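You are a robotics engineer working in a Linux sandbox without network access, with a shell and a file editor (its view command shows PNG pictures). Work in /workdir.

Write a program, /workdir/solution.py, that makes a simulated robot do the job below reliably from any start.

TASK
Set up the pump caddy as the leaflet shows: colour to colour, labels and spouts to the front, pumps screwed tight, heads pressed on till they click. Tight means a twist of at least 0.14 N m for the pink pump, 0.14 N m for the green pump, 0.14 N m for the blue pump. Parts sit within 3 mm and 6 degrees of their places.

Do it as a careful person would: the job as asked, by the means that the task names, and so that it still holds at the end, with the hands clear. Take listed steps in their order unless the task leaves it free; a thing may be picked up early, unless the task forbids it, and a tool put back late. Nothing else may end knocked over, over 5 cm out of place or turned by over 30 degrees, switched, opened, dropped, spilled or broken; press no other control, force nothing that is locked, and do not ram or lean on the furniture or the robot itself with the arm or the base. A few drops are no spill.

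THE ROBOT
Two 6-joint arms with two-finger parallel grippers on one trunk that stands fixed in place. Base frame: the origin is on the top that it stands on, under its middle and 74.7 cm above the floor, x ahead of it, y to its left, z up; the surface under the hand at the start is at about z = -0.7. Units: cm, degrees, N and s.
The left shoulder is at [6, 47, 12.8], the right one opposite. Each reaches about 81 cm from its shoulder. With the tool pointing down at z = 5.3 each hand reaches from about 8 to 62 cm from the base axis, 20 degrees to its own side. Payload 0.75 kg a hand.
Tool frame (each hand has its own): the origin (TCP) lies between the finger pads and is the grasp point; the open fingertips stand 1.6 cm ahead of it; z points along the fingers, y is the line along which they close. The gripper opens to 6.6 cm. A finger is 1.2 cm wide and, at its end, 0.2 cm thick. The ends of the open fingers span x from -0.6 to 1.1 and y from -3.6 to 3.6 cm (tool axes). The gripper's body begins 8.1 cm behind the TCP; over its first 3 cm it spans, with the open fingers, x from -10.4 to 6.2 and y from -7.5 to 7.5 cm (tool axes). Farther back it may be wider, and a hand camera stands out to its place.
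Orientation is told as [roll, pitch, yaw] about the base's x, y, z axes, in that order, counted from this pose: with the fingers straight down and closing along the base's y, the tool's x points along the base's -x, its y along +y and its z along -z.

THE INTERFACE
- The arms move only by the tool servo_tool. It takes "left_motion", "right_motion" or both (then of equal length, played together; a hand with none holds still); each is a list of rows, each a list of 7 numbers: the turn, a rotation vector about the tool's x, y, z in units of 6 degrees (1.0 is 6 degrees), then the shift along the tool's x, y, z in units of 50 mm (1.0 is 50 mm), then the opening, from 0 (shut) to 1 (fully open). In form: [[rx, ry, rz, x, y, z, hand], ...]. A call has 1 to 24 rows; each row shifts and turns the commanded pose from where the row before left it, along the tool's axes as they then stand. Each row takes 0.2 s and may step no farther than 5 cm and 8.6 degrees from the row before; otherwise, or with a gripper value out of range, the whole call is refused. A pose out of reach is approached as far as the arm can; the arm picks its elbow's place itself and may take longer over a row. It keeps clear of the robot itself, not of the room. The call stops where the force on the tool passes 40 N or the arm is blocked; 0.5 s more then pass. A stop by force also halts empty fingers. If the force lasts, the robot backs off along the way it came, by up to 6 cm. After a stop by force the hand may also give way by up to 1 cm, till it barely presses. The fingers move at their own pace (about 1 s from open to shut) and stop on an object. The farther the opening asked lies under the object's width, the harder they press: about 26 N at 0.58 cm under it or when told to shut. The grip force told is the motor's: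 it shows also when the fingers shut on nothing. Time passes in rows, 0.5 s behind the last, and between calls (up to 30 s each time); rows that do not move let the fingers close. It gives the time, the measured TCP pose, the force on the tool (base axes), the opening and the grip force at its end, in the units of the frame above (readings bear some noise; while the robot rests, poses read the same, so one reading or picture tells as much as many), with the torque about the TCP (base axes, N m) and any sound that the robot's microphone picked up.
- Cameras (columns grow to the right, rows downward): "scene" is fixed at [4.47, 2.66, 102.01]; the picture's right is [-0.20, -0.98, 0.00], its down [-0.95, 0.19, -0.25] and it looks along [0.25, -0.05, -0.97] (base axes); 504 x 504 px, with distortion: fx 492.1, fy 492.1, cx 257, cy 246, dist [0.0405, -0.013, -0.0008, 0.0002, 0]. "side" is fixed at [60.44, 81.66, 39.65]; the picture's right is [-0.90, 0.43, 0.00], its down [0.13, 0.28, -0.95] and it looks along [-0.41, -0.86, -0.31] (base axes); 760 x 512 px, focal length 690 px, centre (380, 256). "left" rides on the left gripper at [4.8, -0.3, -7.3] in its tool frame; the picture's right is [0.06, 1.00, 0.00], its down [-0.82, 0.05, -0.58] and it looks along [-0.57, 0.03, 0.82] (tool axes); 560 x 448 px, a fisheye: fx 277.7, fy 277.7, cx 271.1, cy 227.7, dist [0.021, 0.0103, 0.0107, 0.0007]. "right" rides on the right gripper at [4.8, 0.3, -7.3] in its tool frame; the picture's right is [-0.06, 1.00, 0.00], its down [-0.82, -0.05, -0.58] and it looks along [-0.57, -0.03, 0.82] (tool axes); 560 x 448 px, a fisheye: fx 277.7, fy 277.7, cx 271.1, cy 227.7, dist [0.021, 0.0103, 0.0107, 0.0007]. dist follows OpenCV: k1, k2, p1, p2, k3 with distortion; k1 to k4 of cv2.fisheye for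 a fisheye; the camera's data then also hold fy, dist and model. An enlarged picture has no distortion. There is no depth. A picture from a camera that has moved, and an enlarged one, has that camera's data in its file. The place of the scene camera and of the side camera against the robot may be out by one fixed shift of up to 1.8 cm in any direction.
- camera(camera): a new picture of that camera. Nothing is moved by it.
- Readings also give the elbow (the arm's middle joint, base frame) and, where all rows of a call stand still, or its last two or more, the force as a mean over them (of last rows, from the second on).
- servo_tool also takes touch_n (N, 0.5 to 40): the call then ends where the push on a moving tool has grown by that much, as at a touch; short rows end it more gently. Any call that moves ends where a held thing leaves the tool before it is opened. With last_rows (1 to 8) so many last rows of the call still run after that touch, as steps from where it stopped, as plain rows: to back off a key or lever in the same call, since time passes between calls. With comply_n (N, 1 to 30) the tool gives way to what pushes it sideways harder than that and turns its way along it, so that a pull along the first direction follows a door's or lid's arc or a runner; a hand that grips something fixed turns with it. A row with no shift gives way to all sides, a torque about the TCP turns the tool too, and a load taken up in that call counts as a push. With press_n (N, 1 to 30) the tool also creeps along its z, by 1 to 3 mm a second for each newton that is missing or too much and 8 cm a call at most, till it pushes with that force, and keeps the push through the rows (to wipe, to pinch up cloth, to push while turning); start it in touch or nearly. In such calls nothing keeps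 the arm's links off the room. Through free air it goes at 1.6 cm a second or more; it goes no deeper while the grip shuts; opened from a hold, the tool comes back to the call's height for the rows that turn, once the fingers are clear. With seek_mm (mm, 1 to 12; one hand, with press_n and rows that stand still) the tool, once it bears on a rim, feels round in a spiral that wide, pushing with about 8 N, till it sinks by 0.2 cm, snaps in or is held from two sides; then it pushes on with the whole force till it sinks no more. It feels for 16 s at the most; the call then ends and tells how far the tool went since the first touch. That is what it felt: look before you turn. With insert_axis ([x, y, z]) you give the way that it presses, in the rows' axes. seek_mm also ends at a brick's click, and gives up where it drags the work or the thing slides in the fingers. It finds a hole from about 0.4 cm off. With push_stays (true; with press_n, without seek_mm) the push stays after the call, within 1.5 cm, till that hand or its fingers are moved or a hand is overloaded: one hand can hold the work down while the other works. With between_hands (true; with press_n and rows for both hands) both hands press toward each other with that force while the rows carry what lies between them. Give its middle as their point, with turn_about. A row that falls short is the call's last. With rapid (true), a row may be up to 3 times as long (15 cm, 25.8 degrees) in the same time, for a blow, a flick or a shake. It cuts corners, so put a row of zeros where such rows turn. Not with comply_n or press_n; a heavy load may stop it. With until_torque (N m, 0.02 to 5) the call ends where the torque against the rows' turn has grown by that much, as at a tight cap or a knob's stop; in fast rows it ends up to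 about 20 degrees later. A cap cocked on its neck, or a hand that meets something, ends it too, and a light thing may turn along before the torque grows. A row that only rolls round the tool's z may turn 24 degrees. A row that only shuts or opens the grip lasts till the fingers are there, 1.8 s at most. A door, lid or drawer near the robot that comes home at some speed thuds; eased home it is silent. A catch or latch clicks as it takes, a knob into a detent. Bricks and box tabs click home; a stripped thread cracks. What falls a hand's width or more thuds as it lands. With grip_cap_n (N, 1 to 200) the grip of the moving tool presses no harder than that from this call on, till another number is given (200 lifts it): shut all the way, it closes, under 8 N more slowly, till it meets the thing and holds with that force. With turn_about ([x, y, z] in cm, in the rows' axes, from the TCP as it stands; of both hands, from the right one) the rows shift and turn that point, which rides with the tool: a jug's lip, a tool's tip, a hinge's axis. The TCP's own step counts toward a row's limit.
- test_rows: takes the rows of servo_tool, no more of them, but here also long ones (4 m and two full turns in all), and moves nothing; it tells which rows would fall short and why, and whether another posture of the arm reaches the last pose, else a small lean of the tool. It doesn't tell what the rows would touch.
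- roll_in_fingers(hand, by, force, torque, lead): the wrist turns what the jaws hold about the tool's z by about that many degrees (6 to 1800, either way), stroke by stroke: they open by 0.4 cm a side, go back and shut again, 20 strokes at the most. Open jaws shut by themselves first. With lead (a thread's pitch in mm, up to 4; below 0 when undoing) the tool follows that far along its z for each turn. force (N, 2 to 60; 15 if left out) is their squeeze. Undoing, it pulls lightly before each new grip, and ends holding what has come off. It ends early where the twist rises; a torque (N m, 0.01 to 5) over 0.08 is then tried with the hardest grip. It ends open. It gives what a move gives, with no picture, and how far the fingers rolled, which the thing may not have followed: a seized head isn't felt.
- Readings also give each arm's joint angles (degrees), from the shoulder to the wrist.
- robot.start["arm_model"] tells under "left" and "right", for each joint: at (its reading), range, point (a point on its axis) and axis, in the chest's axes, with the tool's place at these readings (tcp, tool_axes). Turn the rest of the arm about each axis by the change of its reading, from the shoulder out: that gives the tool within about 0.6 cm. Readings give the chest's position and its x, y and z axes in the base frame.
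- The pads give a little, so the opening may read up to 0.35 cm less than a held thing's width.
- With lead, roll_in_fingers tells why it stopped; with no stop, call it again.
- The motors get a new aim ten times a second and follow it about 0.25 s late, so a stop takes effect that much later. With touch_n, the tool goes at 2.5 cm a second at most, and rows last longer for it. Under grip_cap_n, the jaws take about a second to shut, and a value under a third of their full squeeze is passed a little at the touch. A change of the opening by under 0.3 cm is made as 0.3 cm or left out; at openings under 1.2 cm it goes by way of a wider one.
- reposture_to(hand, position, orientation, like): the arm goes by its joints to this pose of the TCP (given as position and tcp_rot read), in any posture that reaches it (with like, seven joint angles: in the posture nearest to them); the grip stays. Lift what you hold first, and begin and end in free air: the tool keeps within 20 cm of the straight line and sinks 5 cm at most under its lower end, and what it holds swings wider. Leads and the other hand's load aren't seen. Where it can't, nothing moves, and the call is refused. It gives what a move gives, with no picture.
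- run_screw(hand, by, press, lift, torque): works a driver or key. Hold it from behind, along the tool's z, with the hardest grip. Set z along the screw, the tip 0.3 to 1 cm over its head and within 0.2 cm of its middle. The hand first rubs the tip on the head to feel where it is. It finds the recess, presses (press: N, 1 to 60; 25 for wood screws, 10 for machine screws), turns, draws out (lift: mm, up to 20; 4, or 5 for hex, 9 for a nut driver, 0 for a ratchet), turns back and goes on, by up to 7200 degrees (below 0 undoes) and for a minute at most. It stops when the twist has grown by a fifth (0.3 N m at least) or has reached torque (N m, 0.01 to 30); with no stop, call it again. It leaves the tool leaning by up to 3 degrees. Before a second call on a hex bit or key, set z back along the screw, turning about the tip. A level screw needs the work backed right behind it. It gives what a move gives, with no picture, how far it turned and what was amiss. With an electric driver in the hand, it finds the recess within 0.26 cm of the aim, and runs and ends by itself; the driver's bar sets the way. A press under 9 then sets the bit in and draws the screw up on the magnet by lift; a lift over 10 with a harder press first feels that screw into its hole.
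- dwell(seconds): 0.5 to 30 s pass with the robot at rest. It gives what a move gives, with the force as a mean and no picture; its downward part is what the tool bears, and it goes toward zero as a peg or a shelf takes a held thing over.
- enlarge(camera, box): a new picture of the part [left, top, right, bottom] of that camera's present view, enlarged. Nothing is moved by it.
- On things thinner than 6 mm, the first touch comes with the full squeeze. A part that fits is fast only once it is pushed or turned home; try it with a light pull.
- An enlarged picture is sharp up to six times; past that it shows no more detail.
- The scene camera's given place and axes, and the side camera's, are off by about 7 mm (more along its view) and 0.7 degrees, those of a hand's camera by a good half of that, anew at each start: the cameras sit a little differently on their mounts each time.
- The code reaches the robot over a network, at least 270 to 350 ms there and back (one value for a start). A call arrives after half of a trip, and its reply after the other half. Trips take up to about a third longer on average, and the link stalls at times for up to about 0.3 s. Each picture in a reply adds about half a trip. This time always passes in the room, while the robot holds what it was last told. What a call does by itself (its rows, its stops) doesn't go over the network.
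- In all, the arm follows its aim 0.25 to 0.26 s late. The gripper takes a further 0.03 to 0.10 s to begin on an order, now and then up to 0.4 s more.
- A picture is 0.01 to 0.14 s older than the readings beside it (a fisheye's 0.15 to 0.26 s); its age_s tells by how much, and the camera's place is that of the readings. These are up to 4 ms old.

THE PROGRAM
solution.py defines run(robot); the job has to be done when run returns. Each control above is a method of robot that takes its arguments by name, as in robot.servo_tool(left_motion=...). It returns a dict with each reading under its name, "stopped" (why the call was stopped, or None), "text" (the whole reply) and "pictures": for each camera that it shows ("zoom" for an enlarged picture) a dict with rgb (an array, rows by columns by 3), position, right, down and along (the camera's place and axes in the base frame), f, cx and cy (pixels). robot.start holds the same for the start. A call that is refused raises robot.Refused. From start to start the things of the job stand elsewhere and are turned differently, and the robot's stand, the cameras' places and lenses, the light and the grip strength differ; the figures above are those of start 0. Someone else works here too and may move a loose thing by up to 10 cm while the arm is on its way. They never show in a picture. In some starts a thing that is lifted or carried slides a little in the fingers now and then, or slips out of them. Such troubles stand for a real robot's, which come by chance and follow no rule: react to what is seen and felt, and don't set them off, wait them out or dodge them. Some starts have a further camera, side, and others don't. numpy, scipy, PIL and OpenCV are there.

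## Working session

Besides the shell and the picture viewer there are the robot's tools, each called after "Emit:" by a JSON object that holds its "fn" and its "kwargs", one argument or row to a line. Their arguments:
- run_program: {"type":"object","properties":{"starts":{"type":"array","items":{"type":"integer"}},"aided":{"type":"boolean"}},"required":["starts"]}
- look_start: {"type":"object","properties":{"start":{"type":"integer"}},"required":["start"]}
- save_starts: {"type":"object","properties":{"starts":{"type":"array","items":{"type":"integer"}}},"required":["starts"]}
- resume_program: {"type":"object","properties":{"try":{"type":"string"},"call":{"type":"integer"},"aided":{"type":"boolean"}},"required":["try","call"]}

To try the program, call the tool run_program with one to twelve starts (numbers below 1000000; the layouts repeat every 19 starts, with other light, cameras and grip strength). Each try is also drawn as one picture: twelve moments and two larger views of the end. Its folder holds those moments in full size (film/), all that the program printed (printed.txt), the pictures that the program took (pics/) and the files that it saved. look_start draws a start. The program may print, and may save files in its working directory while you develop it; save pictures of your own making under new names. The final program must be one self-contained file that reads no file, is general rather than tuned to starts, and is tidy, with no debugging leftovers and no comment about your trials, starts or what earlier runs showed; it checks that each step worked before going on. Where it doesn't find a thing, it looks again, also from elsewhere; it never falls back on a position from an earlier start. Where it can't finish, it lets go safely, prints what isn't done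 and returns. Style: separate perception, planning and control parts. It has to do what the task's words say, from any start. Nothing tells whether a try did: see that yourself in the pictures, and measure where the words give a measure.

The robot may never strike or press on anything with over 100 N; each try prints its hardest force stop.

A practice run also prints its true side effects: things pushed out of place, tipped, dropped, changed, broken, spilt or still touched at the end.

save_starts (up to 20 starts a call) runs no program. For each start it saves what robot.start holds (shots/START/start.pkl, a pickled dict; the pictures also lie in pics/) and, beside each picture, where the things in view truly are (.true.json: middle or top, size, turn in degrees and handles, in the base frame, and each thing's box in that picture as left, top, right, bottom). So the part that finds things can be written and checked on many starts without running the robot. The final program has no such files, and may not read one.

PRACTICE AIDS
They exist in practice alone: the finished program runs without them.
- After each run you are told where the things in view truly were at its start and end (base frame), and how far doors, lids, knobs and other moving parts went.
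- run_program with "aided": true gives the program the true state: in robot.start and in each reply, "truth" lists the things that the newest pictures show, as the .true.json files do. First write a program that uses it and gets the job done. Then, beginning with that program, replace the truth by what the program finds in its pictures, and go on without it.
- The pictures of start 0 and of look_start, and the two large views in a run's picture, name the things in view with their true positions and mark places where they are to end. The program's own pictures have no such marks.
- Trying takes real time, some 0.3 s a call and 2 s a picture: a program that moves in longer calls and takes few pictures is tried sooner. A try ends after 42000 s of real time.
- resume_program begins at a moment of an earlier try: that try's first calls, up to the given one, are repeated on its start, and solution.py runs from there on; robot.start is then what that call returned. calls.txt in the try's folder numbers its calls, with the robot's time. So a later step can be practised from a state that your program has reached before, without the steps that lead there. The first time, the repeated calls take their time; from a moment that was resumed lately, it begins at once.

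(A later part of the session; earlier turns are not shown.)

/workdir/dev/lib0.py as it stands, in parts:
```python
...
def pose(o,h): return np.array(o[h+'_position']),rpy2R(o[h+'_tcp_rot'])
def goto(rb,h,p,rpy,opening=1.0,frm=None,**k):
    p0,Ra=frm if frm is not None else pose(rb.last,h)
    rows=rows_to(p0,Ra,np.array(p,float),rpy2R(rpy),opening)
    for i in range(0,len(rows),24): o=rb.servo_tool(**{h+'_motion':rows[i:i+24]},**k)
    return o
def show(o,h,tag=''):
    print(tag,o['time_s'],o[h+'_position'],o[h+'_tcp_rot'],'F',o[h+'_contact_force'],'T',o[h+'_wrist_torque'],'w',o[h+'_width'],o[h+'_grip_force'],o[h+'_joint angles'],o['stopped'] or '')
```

Emit:
{"fn": "run_program", "kwargs": {
  "starts": [0]
}}

```text
start 0: the program ran to its end; ended at 88 s after 78 calls; force stops 0; side effects: none; picture: runs/004_start0/film.png
truly, at the start (base frame, cm): pink shampoo bottle middle [31.1, 24.8, 5.4], turned -28.0 degrees; green conditioner bottle middle [39.6, 11.2, 5.4], turned -67.0 degrees; blue body wash bottle middle [42.5, 31.8, 2.6], turned 99.0 degrees; drip trough middle [43.8, -5.8, 1.2], turned -99.0 degrees; pink pump middle [22.7, -28.5, 6.4], turned -99.0 degrees; pink pump head middle [29.3, -21.4, 1.3], turned -99.0 degrees; green pump middle [36.5, -30.5, 6.4], turned -99.0 degrees; green pump head middle [22.4, -20.3, 1.3], turned -99.0 degrees; blue pump middle [29.6, -29.5, 6.4], turned -99.0 degrees; blue pump head middle [36.2, -22.4, 1.3], turned -99.0 degrees; pump caddy middle [29.4, -3.7, 2.0], turned -99.0 degrees; caddy work board middle [45.2, -6.1, 3.9], turned -99.0 degrees; caddy leaflet middle [62.8, -2.6, 13.4], turned -99.0 degrees; orange coupling middle [37.5, 37.3, 1.0], turned -106.0 degrees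; green coupling middle [28.2, 38.7, 1.0], turned -106.0 degrees; inlet block middle [54.4, 38.6, 4.1], turned -99.0 degrees
truly, at the end (base frame, cm): pink shampoo bottle middle [31.1, 24.8, 5.4], turned -28.0 degrees; green conditioner bottle middle [39.6, 11.2, 5.4], turned -67.0 degrees; blue body wash bottle middle [42.5, 31.8, 2.6], turned 99.0 degrees; drip trough middle [43.8, -5.8, 1.2], turned -99.0 degrees; pink pump middle [22.7, -28.5, 6.4], turned -99.0 degrees; pink pump head middle [29.3, -21.4, 1.3], turned -99.0 degrees; green pump middle [36.5, -30.5, 6.4], turned -99.0 degrees; green pump head middle [22.4, -20.3, 1.3], turned -99.0 degrees; blue pump middle [29.6, -29.5, 6.4], turned -99.0 degrees; blue pump head middle [36.2, -22.4, 1.3], turned -99.0 degrees; caddy work board middle [45.2, -6.1, 3.9], turned -99.0 degrees; pump caddy middle [29.4, -3.7, 2.0], turned -99.0 degrees; caddy leaflet middle [62.8, -2.6, 13.4], turned -99.0 degrees; green coupling middle [28.2, 38.7, 1.0], turned -106.0 degrees; blue coupling middle [33.7, 43.9, 1.0], turned -106.0 degrees; orange coupling middle [37.5, 37.3, 1.0], turned -106.0 degrees
```

```bash
cd /workdir; cat > dev/sheet.py <<'EOF'
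import sys,cv2,numpy as np
def sheet(ims,out,cols=3,h=None,names=None):
    ims=[cv2.imread(i) if isinstance(i,str) else i for i in ims]
    if h: ims=[cv2.resize(i,(int(i.shape[1]*h/i.shape[0]),h),interpolation=cv2.INTER_AREA if h<i.shape[0] else cv2.INTER_CUBIC) for i in ims]
    H=max(i.shape[0] for i in ims);W=max(i.shape[1] for i in ims)
    rows=(len(ims)+cols-1)//cols;S=np.zeros((rows*H,cols*W,3),np.uint8)
    for k,i in enumerate(ims):
        y,x=k//cols*H,k%cols*W;S[y:y+i.shape[0],x:x+i.shape[1]]=i
        if names: cv2.putText(S,names[k],(x+3,y+14),0,0.5,(0,255,255),1)
    cv2.imwrite(out,S)
if __name__=='__main__':
    cols=int(sys.argv[1]);h=int(sys.argv[2]) or None;f=sys.argv[3:]
    sheet(f,'/workdir/v/a.png',cols,h,[x.split('/')[-1][:-4] for x in f])
EOF
ls runs/004_start0/pics/*.png | tr '\n' ' '; python3 dev/sheet.py 3 0 runs/004_start0/pics/00[1-6]_zoom.png
```

```text
runs/004_start0/pics/000_left.png runs/004_start0/pics/000_right.png runs/004_start0/pics/000_scene.png runs/004_start0/pics/000_side.png runs/004_start0/pics/004_zoom.png runs/004_start0/pics/005_zoom.png runs/004_start0/pics/006_zoom.png runs/004_start0/pics/007_zoom.png runs/004_start0/pics/008_zoom.png runs/004_start0/pics/009_zoom.png runs/004_start0/pics/010_zoom.png runs/004_start0/pics/011_zoom.png runs/004_start0/pics/012_zoom.png runs/004_start0/pics/013_zoom.png runs/004_start0/pics/014_zoom.png runs/004_start0/pics/075_right.png runs/004_start0/pics/076_zoom.png runs/004_start0/pics/080_right.png runs/004_start0/pics/081_zoom.png runs/004_start0/pics/085_right.png runs/004_start0/pics/086_zoom.png runs/004_start0/pics/088_right.png runs/004_start0/pics/089_zoom.png runs/004_start0/pics/091_right.png runs/004_start0/pics/093_zoom.png 
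```

View /workdir/v/a.png

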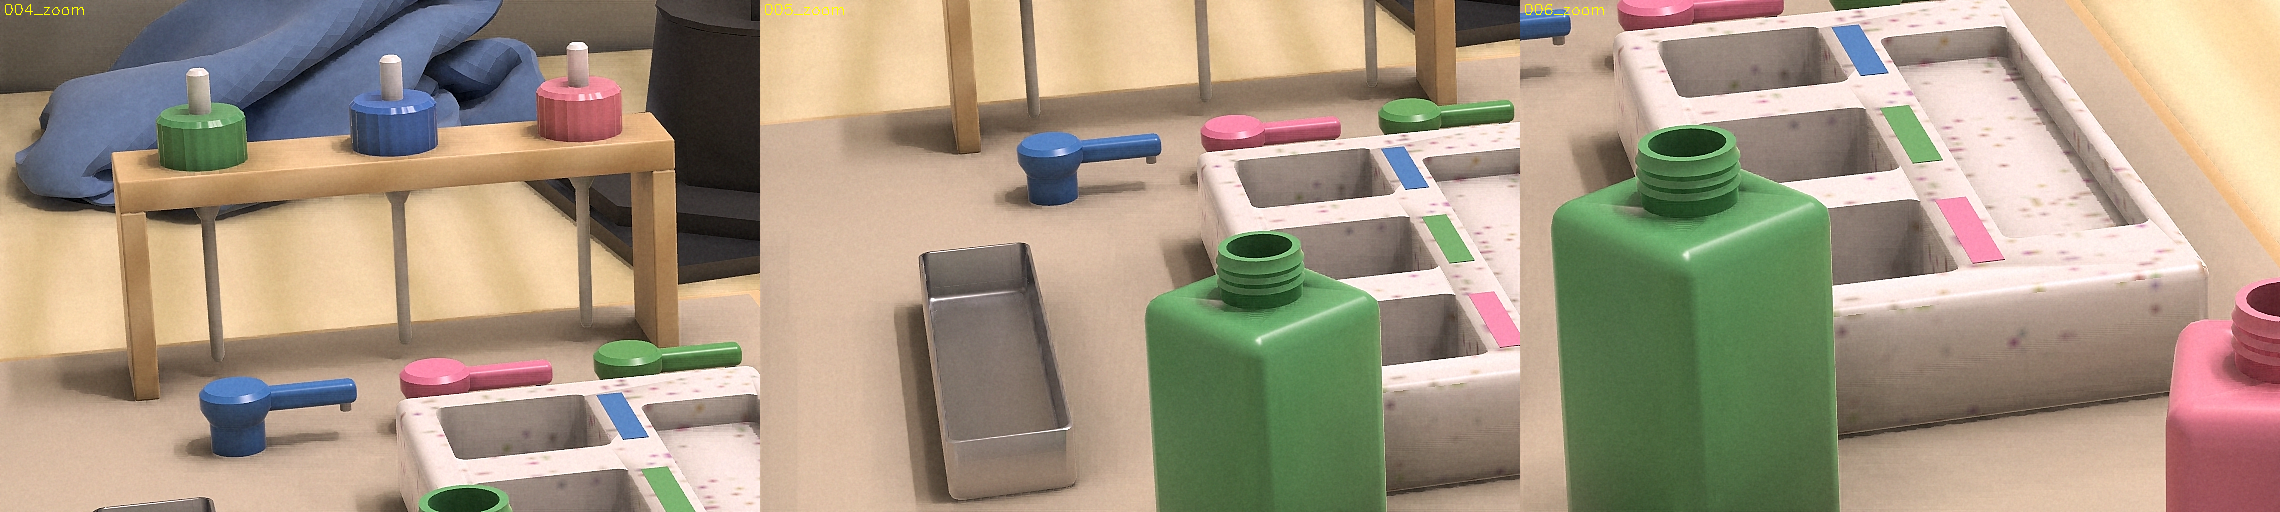

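```bash
cd /workdir; P=runs/004_start0/pics; python3 dev/sheet.py 4 448 $P/075_right.png $P/076_zoom.png $P/080_right.png $P/081_zoom.png $P/085_right.png $P/086_zoom.png $P/088_right.png $P/089_zoom.png $P/091_right.png $P/093_zoom.png $P/007_zoom.png $P/009_zoom.png; cat $P/076_zoom.json; echo; cat $P/075_right.json
```

```text
{"position": [23.15, -19.4, 18.94], "right": [0.0582, 0.9982, -0.0131], "down": [0.82, -0.0403, 0.5711], "along": [0.5695, -0.044, -0.8208], "f": 600.5, "cx": 252.9, "cy": 576.6, "age_s": 0.215}
{"position": [23.15, -19.4, 18.94], "right": [0.0582, 0.9982, -0.0131], "down": [0.8199, -0.0403, 0.5711], "along": [0.5696, -0.044, -0.8208], "f": 277.7, "cx": 271.1, "cy": 227.7, "fy": 277.7, "dist": [0.021, 0.0103, 0.0107, 0.0007], "model": "fisheye", "age_s": 0.208}
```

View /workdir/v/a.png

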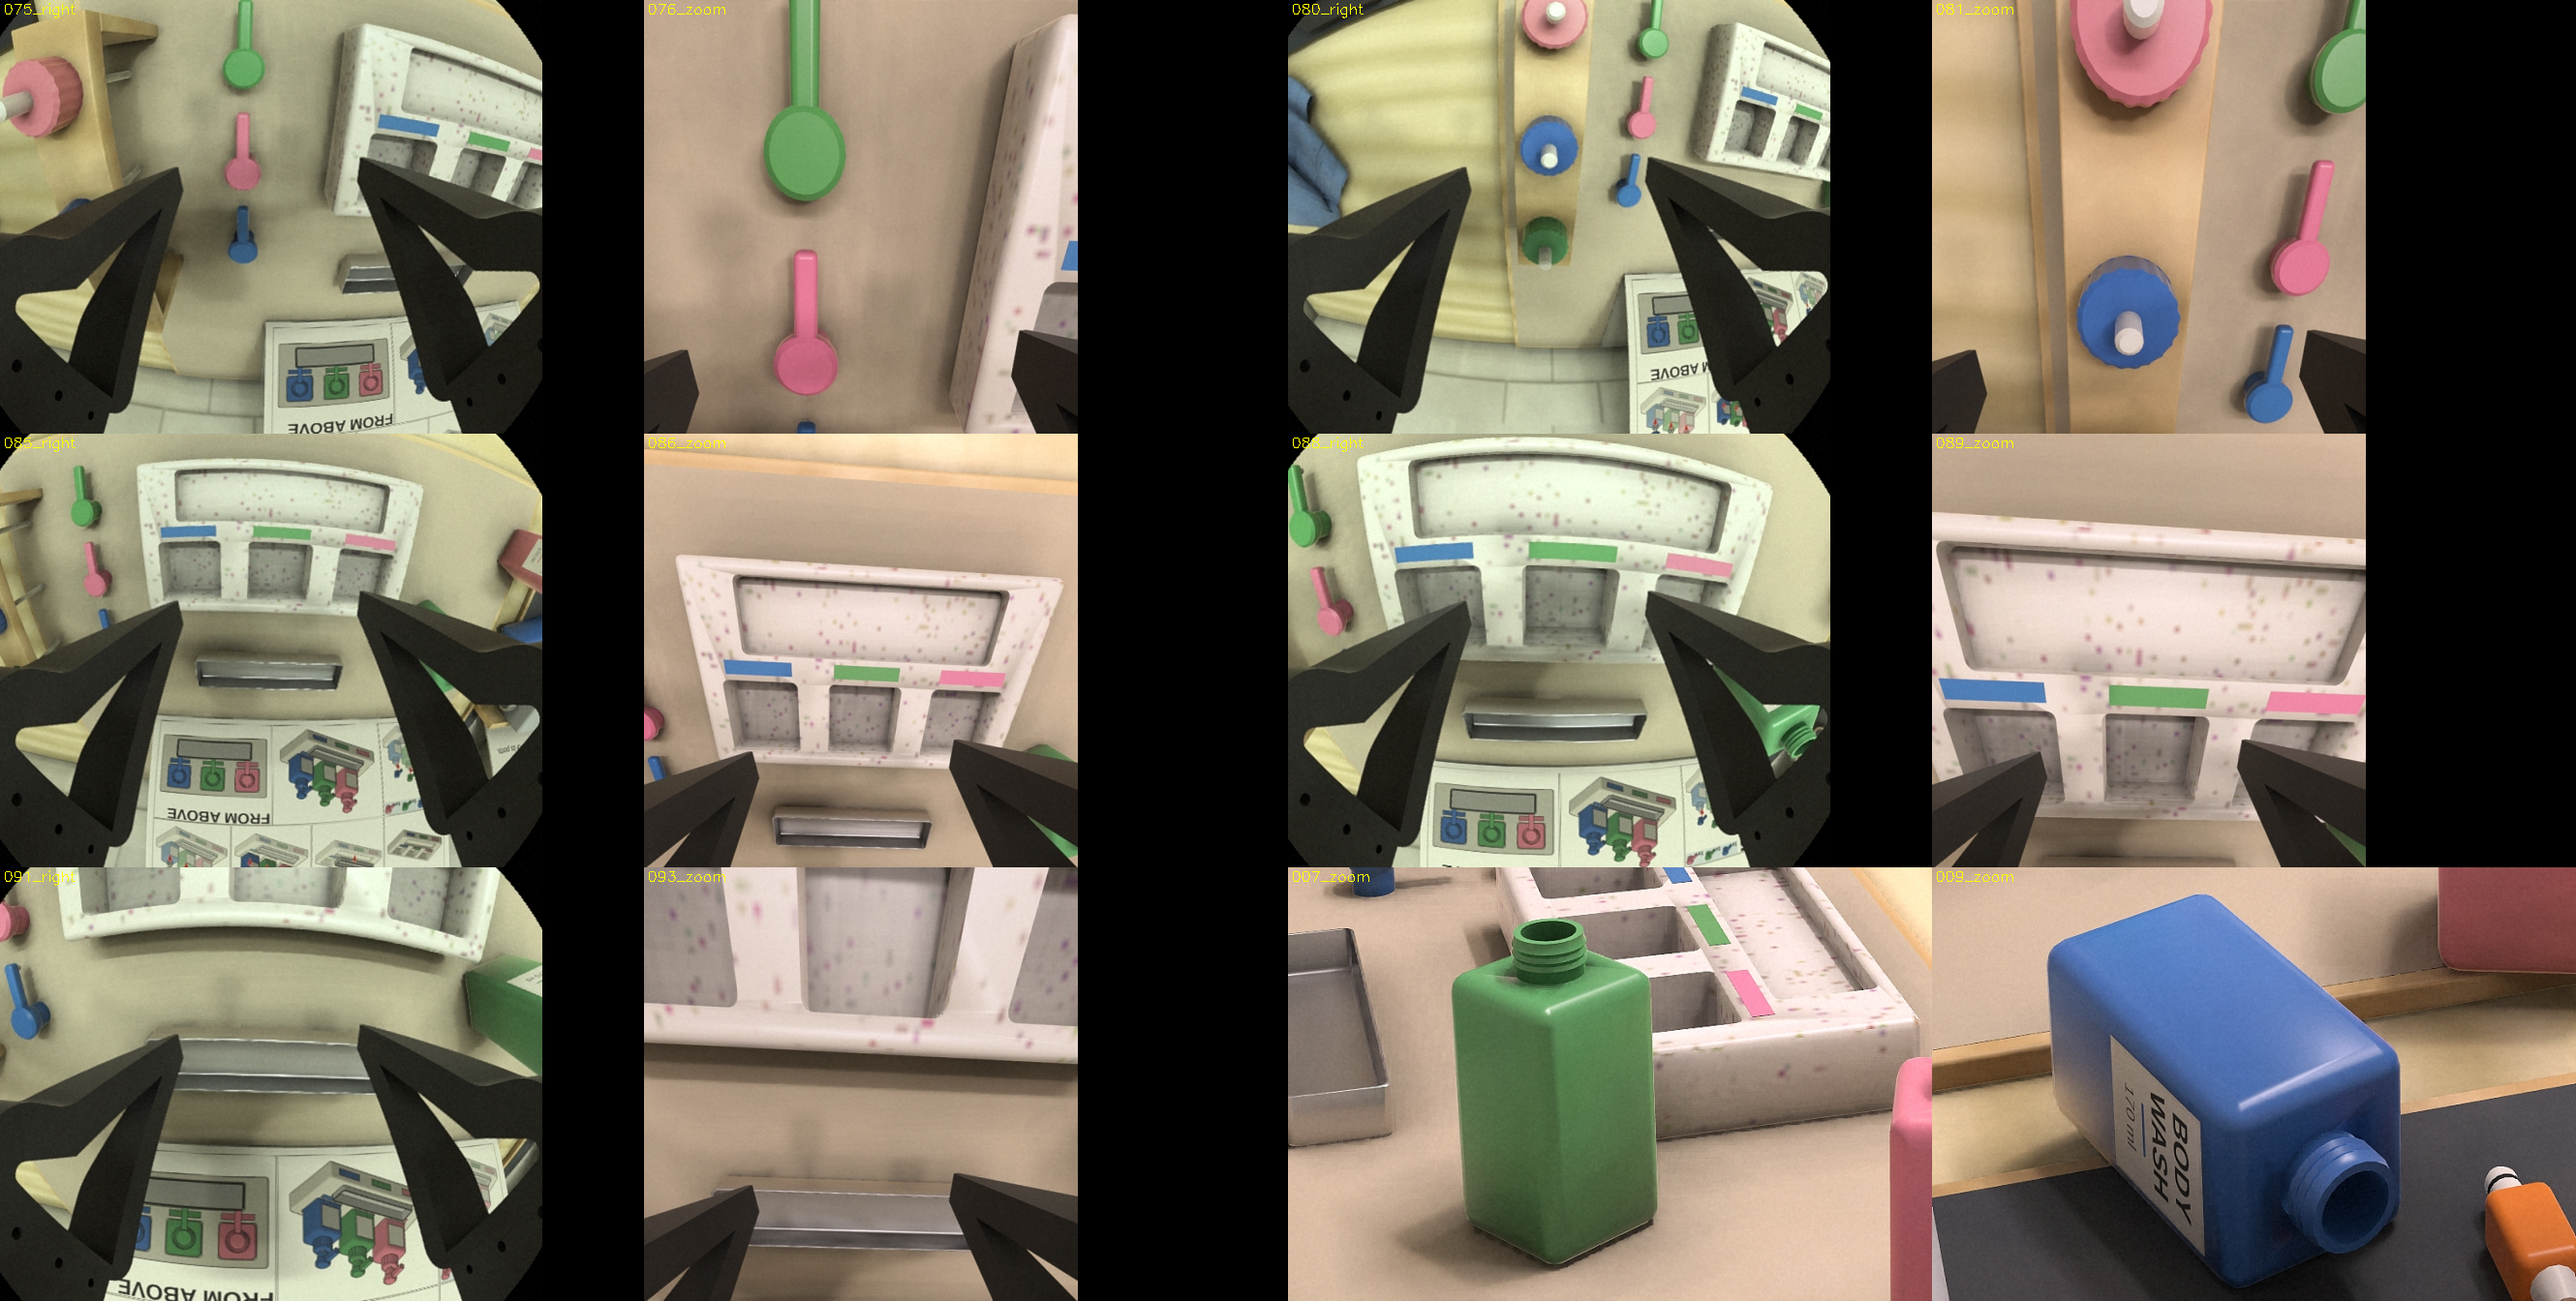

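```bash
cd /workdir; cat > dev/an2.py <<'EOF'
import pickle,sys
sys.path.insert(0,'dev')
from lib0 import *; from kin0 import *
import matplotlib; matplotlib.use('Agg'); import matplotlib.pyplot as plt
np.set_printoptions(precision=2,suppress=True,linewidth=170)
L=pickle.load(open('runs/004_start0/log.pkl','rb')); st=L[0][2]
fig,ax=plt.subplots(6,2,figsize=(16,13))
for c,h in enumerate(('left','right')):
    K=Kin(st,h); p,R=pose(st,h); Q=[];C=[]
    for n,k,o in L[1:]:
        if n not in('servo_tool','dwell'): continue
        for r in k.get(h+'_motion',[]):
            p=p+R@np.array(r[3:6])*5; R=R@Rot.from_rotvec(np.radians(np.array(r[:3])*6)).as_matrix()
        q=np.array(o[h+'_joint angles'])[IDX]; qc=K.ik(p,R,q); Q.append(q);C.append(qc)
    Q=np.array(Q)[3:48];C=np.array(C)[3:48]
    for j in range(6):
        ax[j,c].plot(C[:,j]-C[:,j].mean(),'.-');ax[j,c].plot(Q[:,j]-C[:,j].mean(),'.-');ax[j,c].plot(C[:,j]-Q[:,j],'k.');ax[j,c].grid()
plt.tight_layout();plt.savefig('v/a.png',dpi=90)
EOF
python3 dev/an2.py
```

```text
Traceback (most recent call last):
  File "/workdir/dev/an2.py", line 4, in <module>
    import matplotlib; matplotlib.use('Agg'); import matplotlib.pyplot as plt
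    ^^^^^^^^^^^^^^^^^
ModuleNotFoundError: No module named 'matplotlib'
```

View /workdir/v/a.png

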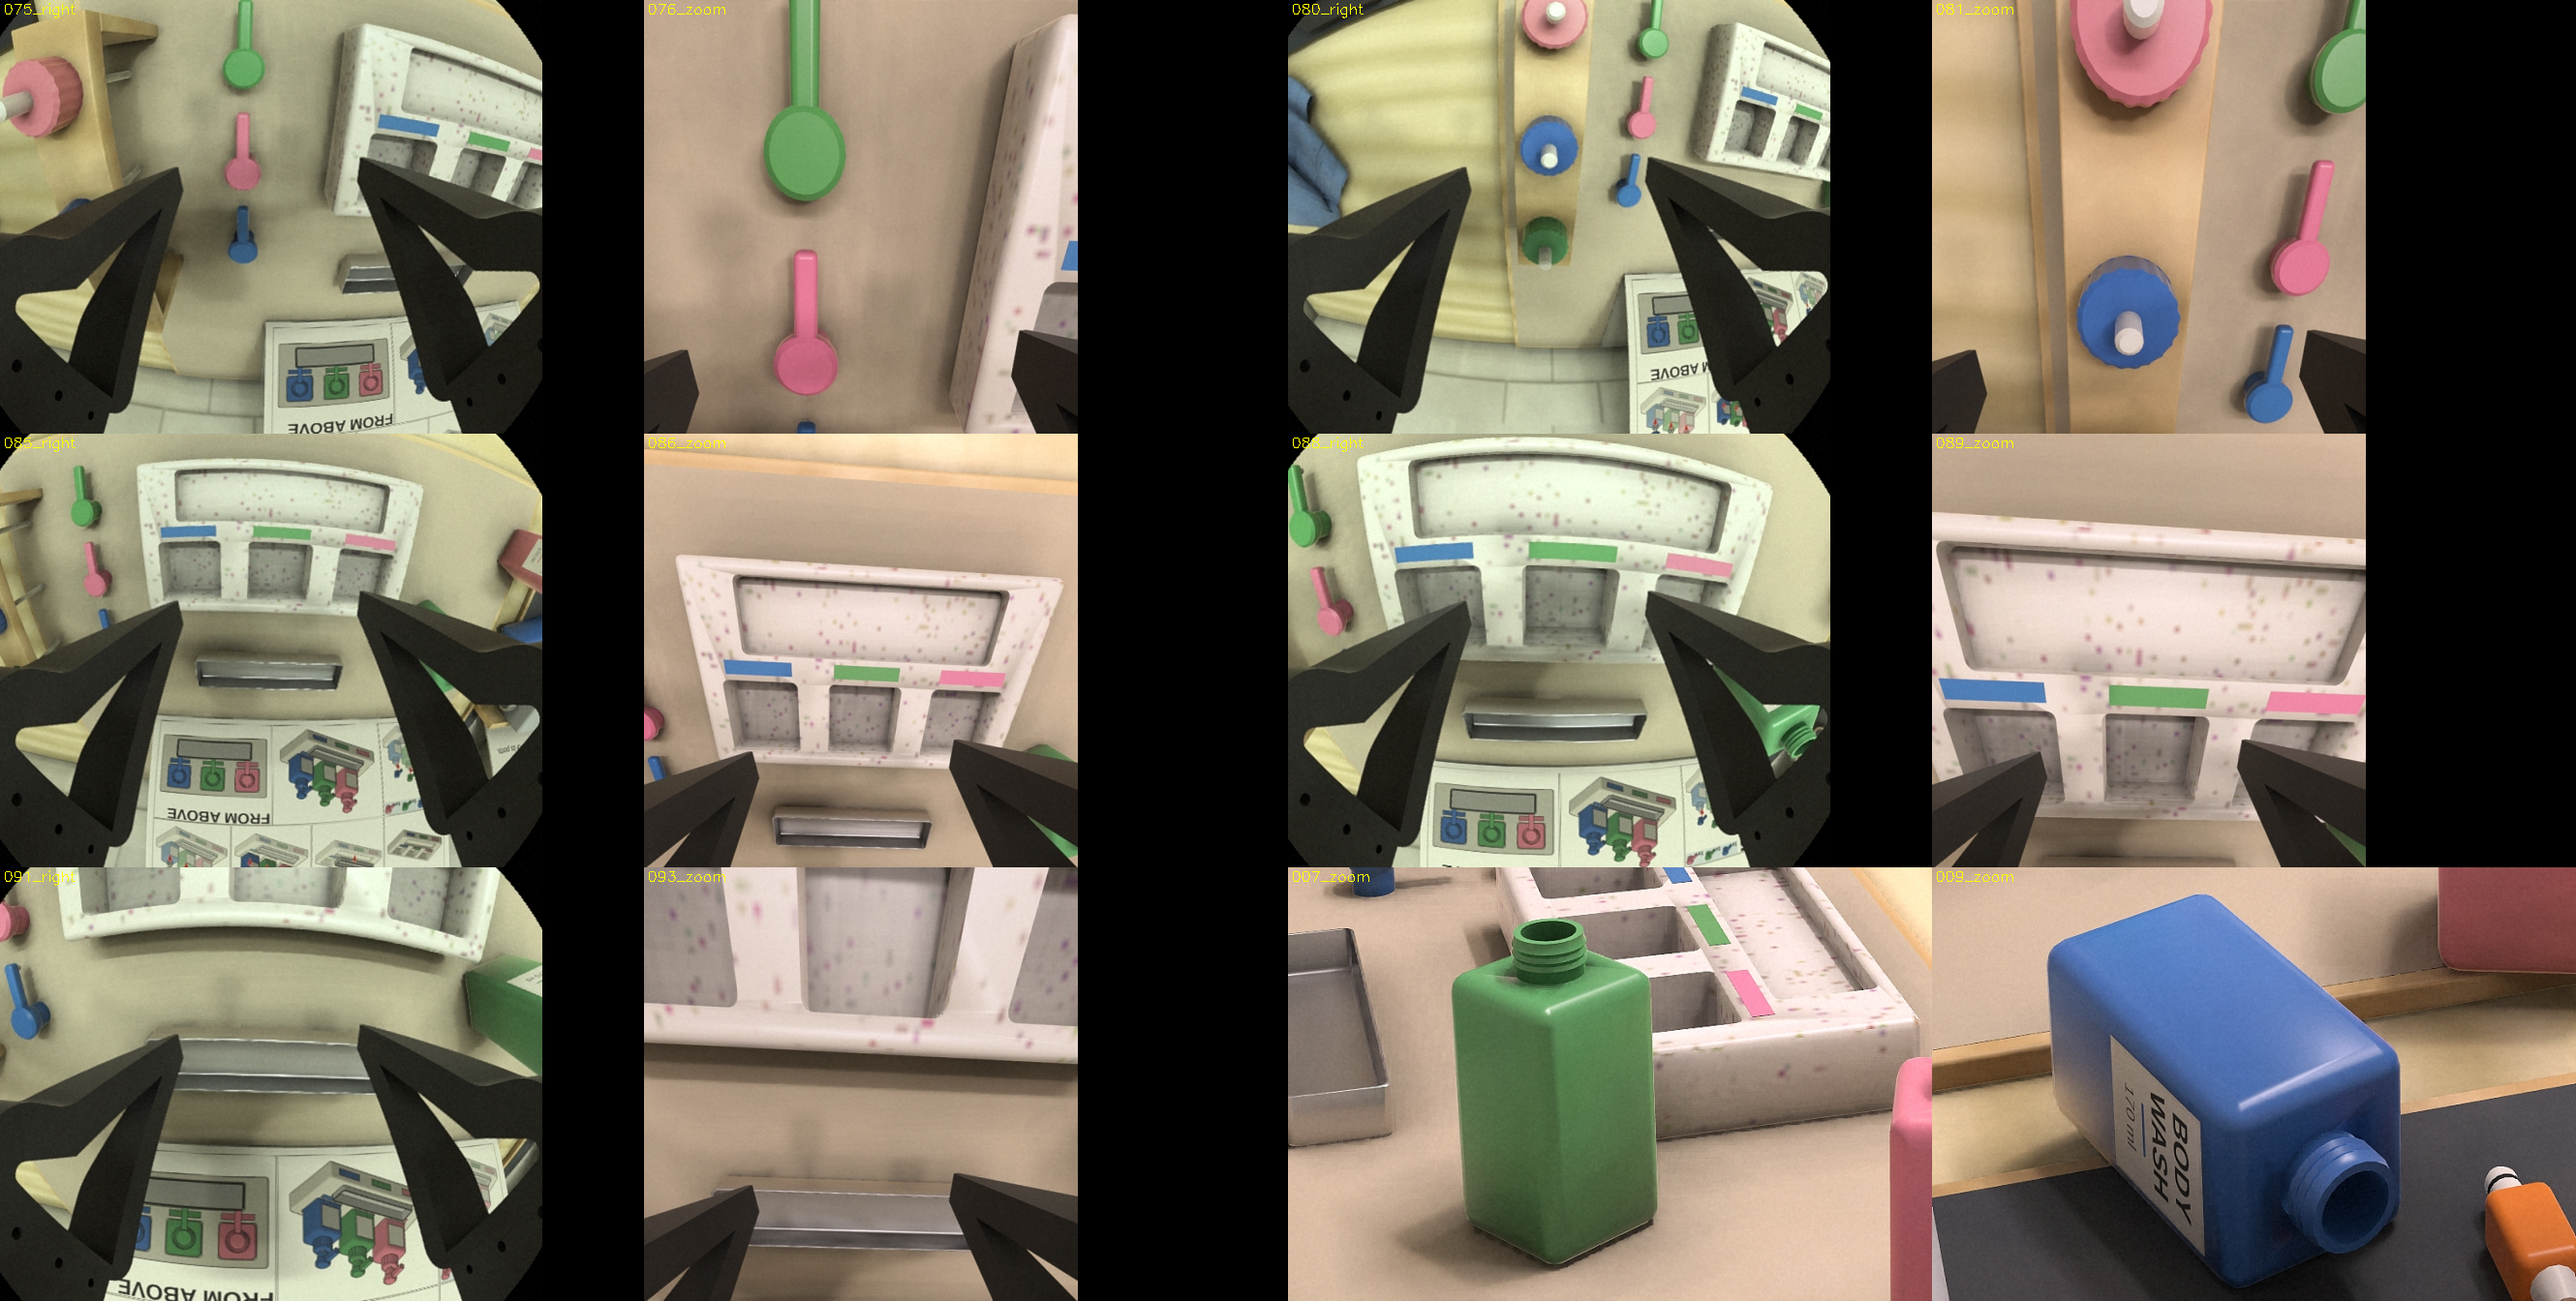

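```bash
cd /workdir; cat > dev/an2.py <<'EOF'
import pickle,sys
sys.path.insert(0,'dev')
from lib0 import *; from kin0 import *
np.set_printoptions(precision=2,suppress=True,linewidth=170,floatmode='fixed',sign=' ')
L=pickle.load(open('runs/004_start0/log.pkl','rb')); st=L[0][2]
for c,h in enumerate(('left','right')):
    K=Kin(st,h); p,R=pose(st,h); Q=[];C=[];T=[]
    for n,k,o in L[1:]:
        if n not in('servo_tool','dwell'): continue
        for r in k.get(h+'_motion',[]):
            p=p+R@np.array(r[3:6])*5; R=R@Rot.from_rotvec(np.radians(np.array(r[:3])*6)).as_matrix()
        q=np.array(o[h+'_joint angles'])[IDX]; qc=K.ik(p,R,q); Q.append(q);C.append(qc)
        J=K.fk(q,True)[2]*np.array([.01,.01,.01,1,1,1])[:,None]
        T.append(J.T@np.r_[o[h+'_contact_force'],o[h+'_wrist_torque']])
    Q=np.array(Q)[3:48];C=np.array(C)[3:48];T=np.array(T)[3:48]
    print(h,Q[0])
    if c==1:
      for i in range(1,26): print('dcmd',C[i]-C[i-1],'dq',Q[i]-Q[i-1],'err',C[i]-Q[i])
    for j in range(6):
        d=np.diff(Q[:,j]); e=(C-Q)[1:,j]
        print(j,'up %.2f+-%.2f down %.2f+-%.2f'%(e[d>0.25].mean(),e[d>0.25].std(),e[d<-0.25].mean(),e[d<-0.25].std()),'range',e.min().round(2),e.max().round(2),'tau fit',np.polyfit(e,T[1:,j],1),np.corrcoef(e,T[1:,j])[0,1].round(2))
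EOF
python3 dev/an2.py
```

```text
left [53.90 -0.50 98.20  0.20 81.30 53.80]
0 up 0.35+-0.08 down -0.15+-0.13 range -0.31 0.5 tau fit [-0.37  0.03] -0.37
1 up 1.04+-0.10 down -0.83+-0.09 range -0.95 1.29 tau fit [ 0.20 -0.25] 0.17
2 up 0.17+-0.16 down -1.00+-0.16 range -1.32 0.48 tau fit [-4.00 -1.22] -0.92
3 up 0.13+-0.13 down -0.21+-0.08 range -0.35 0.34 tau fit [ 0.05 -0.01] 0.05
4 up 0.64+-0.21 down -0.00+-0.20 range -0.38 0.96 tau fit [ 2.30 -0.58] 0.68
5 up 0.24+-0.18 down -0.10+-0.15 range -0.33 0.61 tau fit [-0.03  0.00] -0.3
right [ 56.10   2.90  92.20   0.00  84.00  56.00]
dcmd [ 0.11  0.02 -0.13 -0.37  0.32  0.14] dq [ 0.00  0.00  0.30 -0.50 -0.10  0.00] err [-0.11  0.36  0.72  0.17 -0.14 -0.03]
dcmd [ 0.09 -1.40  2.00  0.17 -1.80 -0.21] dq [ 0.00  0.00  2.40  0.10 -1.90  0.00] err [-0.02 -1.04  0.31  0.25 -0.04 -0.24]
dcmd [ 0.27 -2.14  2.18  0.99 -0.69 -0.58] dq [ 0.30 -1.60  1.60  0.80 -0.20 -0.50] err [-0.05 -1.57  0.89  0.43 -0.53 -0.32]
dcmd [-0.65  0.11 -0.57  0.34  0.81 -1.26] dq [-0.20 -0.30  0.00  0.30  0.00 -0.90] err [-0.49 -1.16  0.32  0.47  0.28 -0.68]
dcmd [ 0.91 -1.21  0.95 -0.50 -0.76  1.49] dq [ 0.30 -1.20  0.70  0.00 -0.20  0.50] err [ 0.12 -1.18  0.58 -0.03 -0.28  0.30]
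dcmd [ 2.28  2.49 -2.49 -2.40  3.72  1.20] dq [ 2.30  0.70 -1.50 -2.30  3.40  1.40] err [ 0.10  0.61 -0.41 -0.13  0.04  0.11]
dcmd [ 0.09 -0.16 -0.07 -0.19  0.34  0.43] dq [ 0.00  0.00 -0.10 -0.10  0.30  0.10] err [ 0.19  0.45 -0.38 -0.22  0.08  0.43]
dcmd [-0.84  0.28 -1.62 -0.21  1.88 -1.71] dq [-0.40  0.00 -1.50 -0.30  2.00 -0.90] err [-0.25  0.72 -0.49 -0.13 -0.04 -0.37]
dcmd [-0.00  0.00 -0.00  0.00  0.00 -0.00] dq [ 0.00  0.10 -0.10  0.00  0.10  0.00] err [-0.25  0.62 -0.39 -0.13 -0.14 -0.37]
dcmd [ 2.54  1.04 -2.68 -2.55  3.04  1.36] dq [ 2.20  0.70 -2.20 -2.60  2.40  1.10] err [ 0.09  0.97 -0.87 -0.08  0.50 -0.12]
dcmd [-0.20 -0.05  0.04  0.30 -0.08 -0.57] dq [ 0.10  0.00 -0.20 -0.10  0.10 -0.30] err [-0.21  0.92 -0.63  0.32  0.32 -0.38]
dcmd [ 0.58  0.02  0.64 -1.07 -0.47  0.50] dq [ 0.50  0.20  0.00 -0.70  0.00  0.00] err [-0.13  0.74  0.01 -0.05 -0.15  0.12]
dcmd [-0.88  3.05 -4.51  0.99  1.03 -1.83] dq [-0.60  3.00 -3.90  0.50  0.80 -1.10] err [-0.42  0.78 -0.60  0.44  0.08 -0.62]
dcmd [-0.03 -0.11  0.15 -0.07  0.11  0.41] dq [-0.10  0.10 -0.20  0.10  0.10 -0.10] err [-0.35  0.57 -0.25  0.27  0.10 -0.10]
dcmd [ 1.34 -0.43  0.79  0.19 -0.08  2.54] dq [ 0.90  0.00  0.00  0.10  0.10  2.40] err [ 0.09  0.14  0.53  0.36 -0.09  0.04]
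dcmd [ 1.74 -0.89  0.97 -2.18 -3.62  2.54] dq [ 1.70  0.00  1.10 -1.60 -3.20  2.50] err [ 0.13 -0.75  0.40 -0.22 -0.51  0.08]
dcmd [ 0.18 -0.13  0.19 -0.35 -0.03  0.61] dq [ 0.20  0.00  0.30 -0.60 -0.20  0.40] err [ 0.11 -0.88  0.29  0.03 -0.34  0.29]
dcmd [-0.00 -0.00  0.00  0.00 -0.00 -0.00] dq [ 0.20  0.00  0.10 -0.20 -0.30  0.60] err [-0.09 -0.88  0.19  0.23 -0.04 -0.31]
dcmd [-1.11 -0.04  0.52 -0.25 -0.26 -1.61] dq [-1.00  0.00  0.50  0.00 -0.20 -1.50] err [-0.20 -0.92  0.21 -0.03 -0.09 -0.42]
dcmd [ 0.35 -2.22  2.27  0.60 -1.13 -0.81] dq [ 0.20 -1.80  1.90  0.20 -0.80 -0.90] err [-0.05 -1.34  0.58  0.38 -0.43 -0.33]
dcmd [-0.90  0.30  0.17  0.48 -0.76 -0.85] dq [-0.70 -0.30  0.40  0.60 -1.00 -0.80] err [-0.25 -0.74  0.36  0.26 -0.18 -0.38]
dcmd [ 1.34  0.77 -1.49 -0.68  1.47  2.22] dq [ 1.10  0.00 -0.50 -0.50  1.00  1.90] err [-0.01  0.03 -0.63  0.08  0.28 -0.05]
dcmd [ 0.96  2.86 -3.53 -0.84  3.11  0.95] dq [ 1.10  2.00 -3.20 -1.00  2.80  1.20] err [-0.15  0.89 -0.96  0.24  0.60 -0.30]
dcmd [-0.06 -0.08  0.13 -0.34 -0.08  0.08] dq [ 0.00  0.10 -0.30 -0.20  0.30  0.00] err [-0.21  0.71 -0.52  0.10  0.21 -0.22]
dcmd [-0.16 -0.86  1.76 -0.23 -0.69 -0.00] dq [-0.10  0.00  1.00 -0.20 -0.50  0.00] err [-0.27 -0.15  0.23  0.07  0.02 -0.22]
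0 up 0.02+-0.10 down -0.32+-0.10 range -0.54 0.19 tau fit [-0.51 -0.13] -0.33
1 up 0.78+-0.12 down -1.20+-0.22 range -1.57 0.97 tau fit [ 0.49  0.21] 0.65
2 up 0.45+-0.21 down -0.64+-0.17 range -0.96 0.89 tau fit [-4.66 -0.32] -0.9
3 up 0.33+-0.10 down -0.02+-0.13 range -0.24 0.57 tau fit [-0.22  0.01] -0.31
4 up 0.23+-0.20 down -0.28+-0.25 range -0.85 0.6 tau fit [ 2.51 -0.05] 0.5
5 up 0.03+-0.20 down -0.45+-0.17 range -0.79 0.43 tau fit [-0.03 -0.01] -0.45
```

```bash
cd /workdir
cat > dev/cam0.py <<'EOF'
import numpy as np,cv2,json
def load(path):
    d=json.load(open(path[:-4]+'.json')); d['rgb']=cv2.imread(path)[...,::-1].copy(); return d
def proj(d,P):
    R=np.array([d['right'],d['down'],d['along']]); X=(P-np.array(d['position']))@R.T
    if d.get('model')=='fisheye':
        r=np.hypot(X[...,0],X[...,1]);t=np.arctan2(r,X[...,2]);k=d['dist'];s=t*(1+k[0]*t**2+k[1]*t**4+k[2]*t**6+k[3]*t**8)/np.maximum(r,1e-9);x,y=X[...,0]*s,X[...,1]*s
    else:
        x,y=X[...,0]/X[...,2],X[...,1]/X[...,2]
        if 'dist' in d:
            k1,k2,p1,p2,k3=d['dist'];r2=x*x+y*y;s=1+k1*r2+k2*r2**2+k3*r2**3
            x,y=x*s+2*p1*x*y+p2*(r2+2*x*x),y*s+p1*(r2+2*y*y)+2*p2*x*y
    return np.stack([d['f']*x+d['cx'],d.get('fy',d['f'])*y+d['cy']],-1)
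def ortho(d,o,a,b,ra,rb,res=50,grid=1):
    A,B=np.meshgrid(np.arange(ra[0],ra[1],1/res),np.arange(rb[1],rb[0],-1/res))
    uv=proj(d,np.array(o)+A[...,None]*np.array(a)+B[...,None]*np.array(b)).astype(np.float32)
    im=cv2.remap(d['rgb'][...,::-1].copy(),uv[...,0],uv[...,1],cv2.INTER_CUBIC); g=im.copy()
    for x in range(int(np.ceil(ra[0])),int(ra[1])+1,grid):
        X=int(round((x-ra[0])*res));cv2.line(g,(X,0),(X,im.shape[0]),(0,0,0),1)
    for y in range(int(np.ceil(rb[0])),int(rb[1])+1,grid):
        Y=int(round((rb[1]-y)*res));cv2.line(g,(0,Y),(im.shape[1],Y),(0,0,0),1)
    im=cv2.addWeighted(im,.78,g,.22,0)
    for x in range(int(np.ceil(ra[0])),int(ra[1])+1,grid): cv2.putText(im,str(x),(int((x-ra[0])*res)+1,12),0,.4,(255,0,0),1)
    for y in range(int(np.ceil(rb[0])),int(rb[1])+1,grid): cv2.putText(im,str(y),(1,int((rb[1]-y)*res)-1),0,.4,(255,0,0),1)
    return im
EOF
python3 -c "
import sys; sys.path.insert(0,'dev')
from cam0 import *
d=load('runs/004_start0/pics/010_zoom.png'); y=np.radians(-99); u=np.array([np.cos(y),np.sin(y),0]); v=np.array([-np.sin(y),np.cos(y),0])
cv2.imwrite('v/a.png',ortho(d,[29.4,-3.7,3.8],u,v,(-13,13),(-9,8),50))
"
```

```text
(no output)
```

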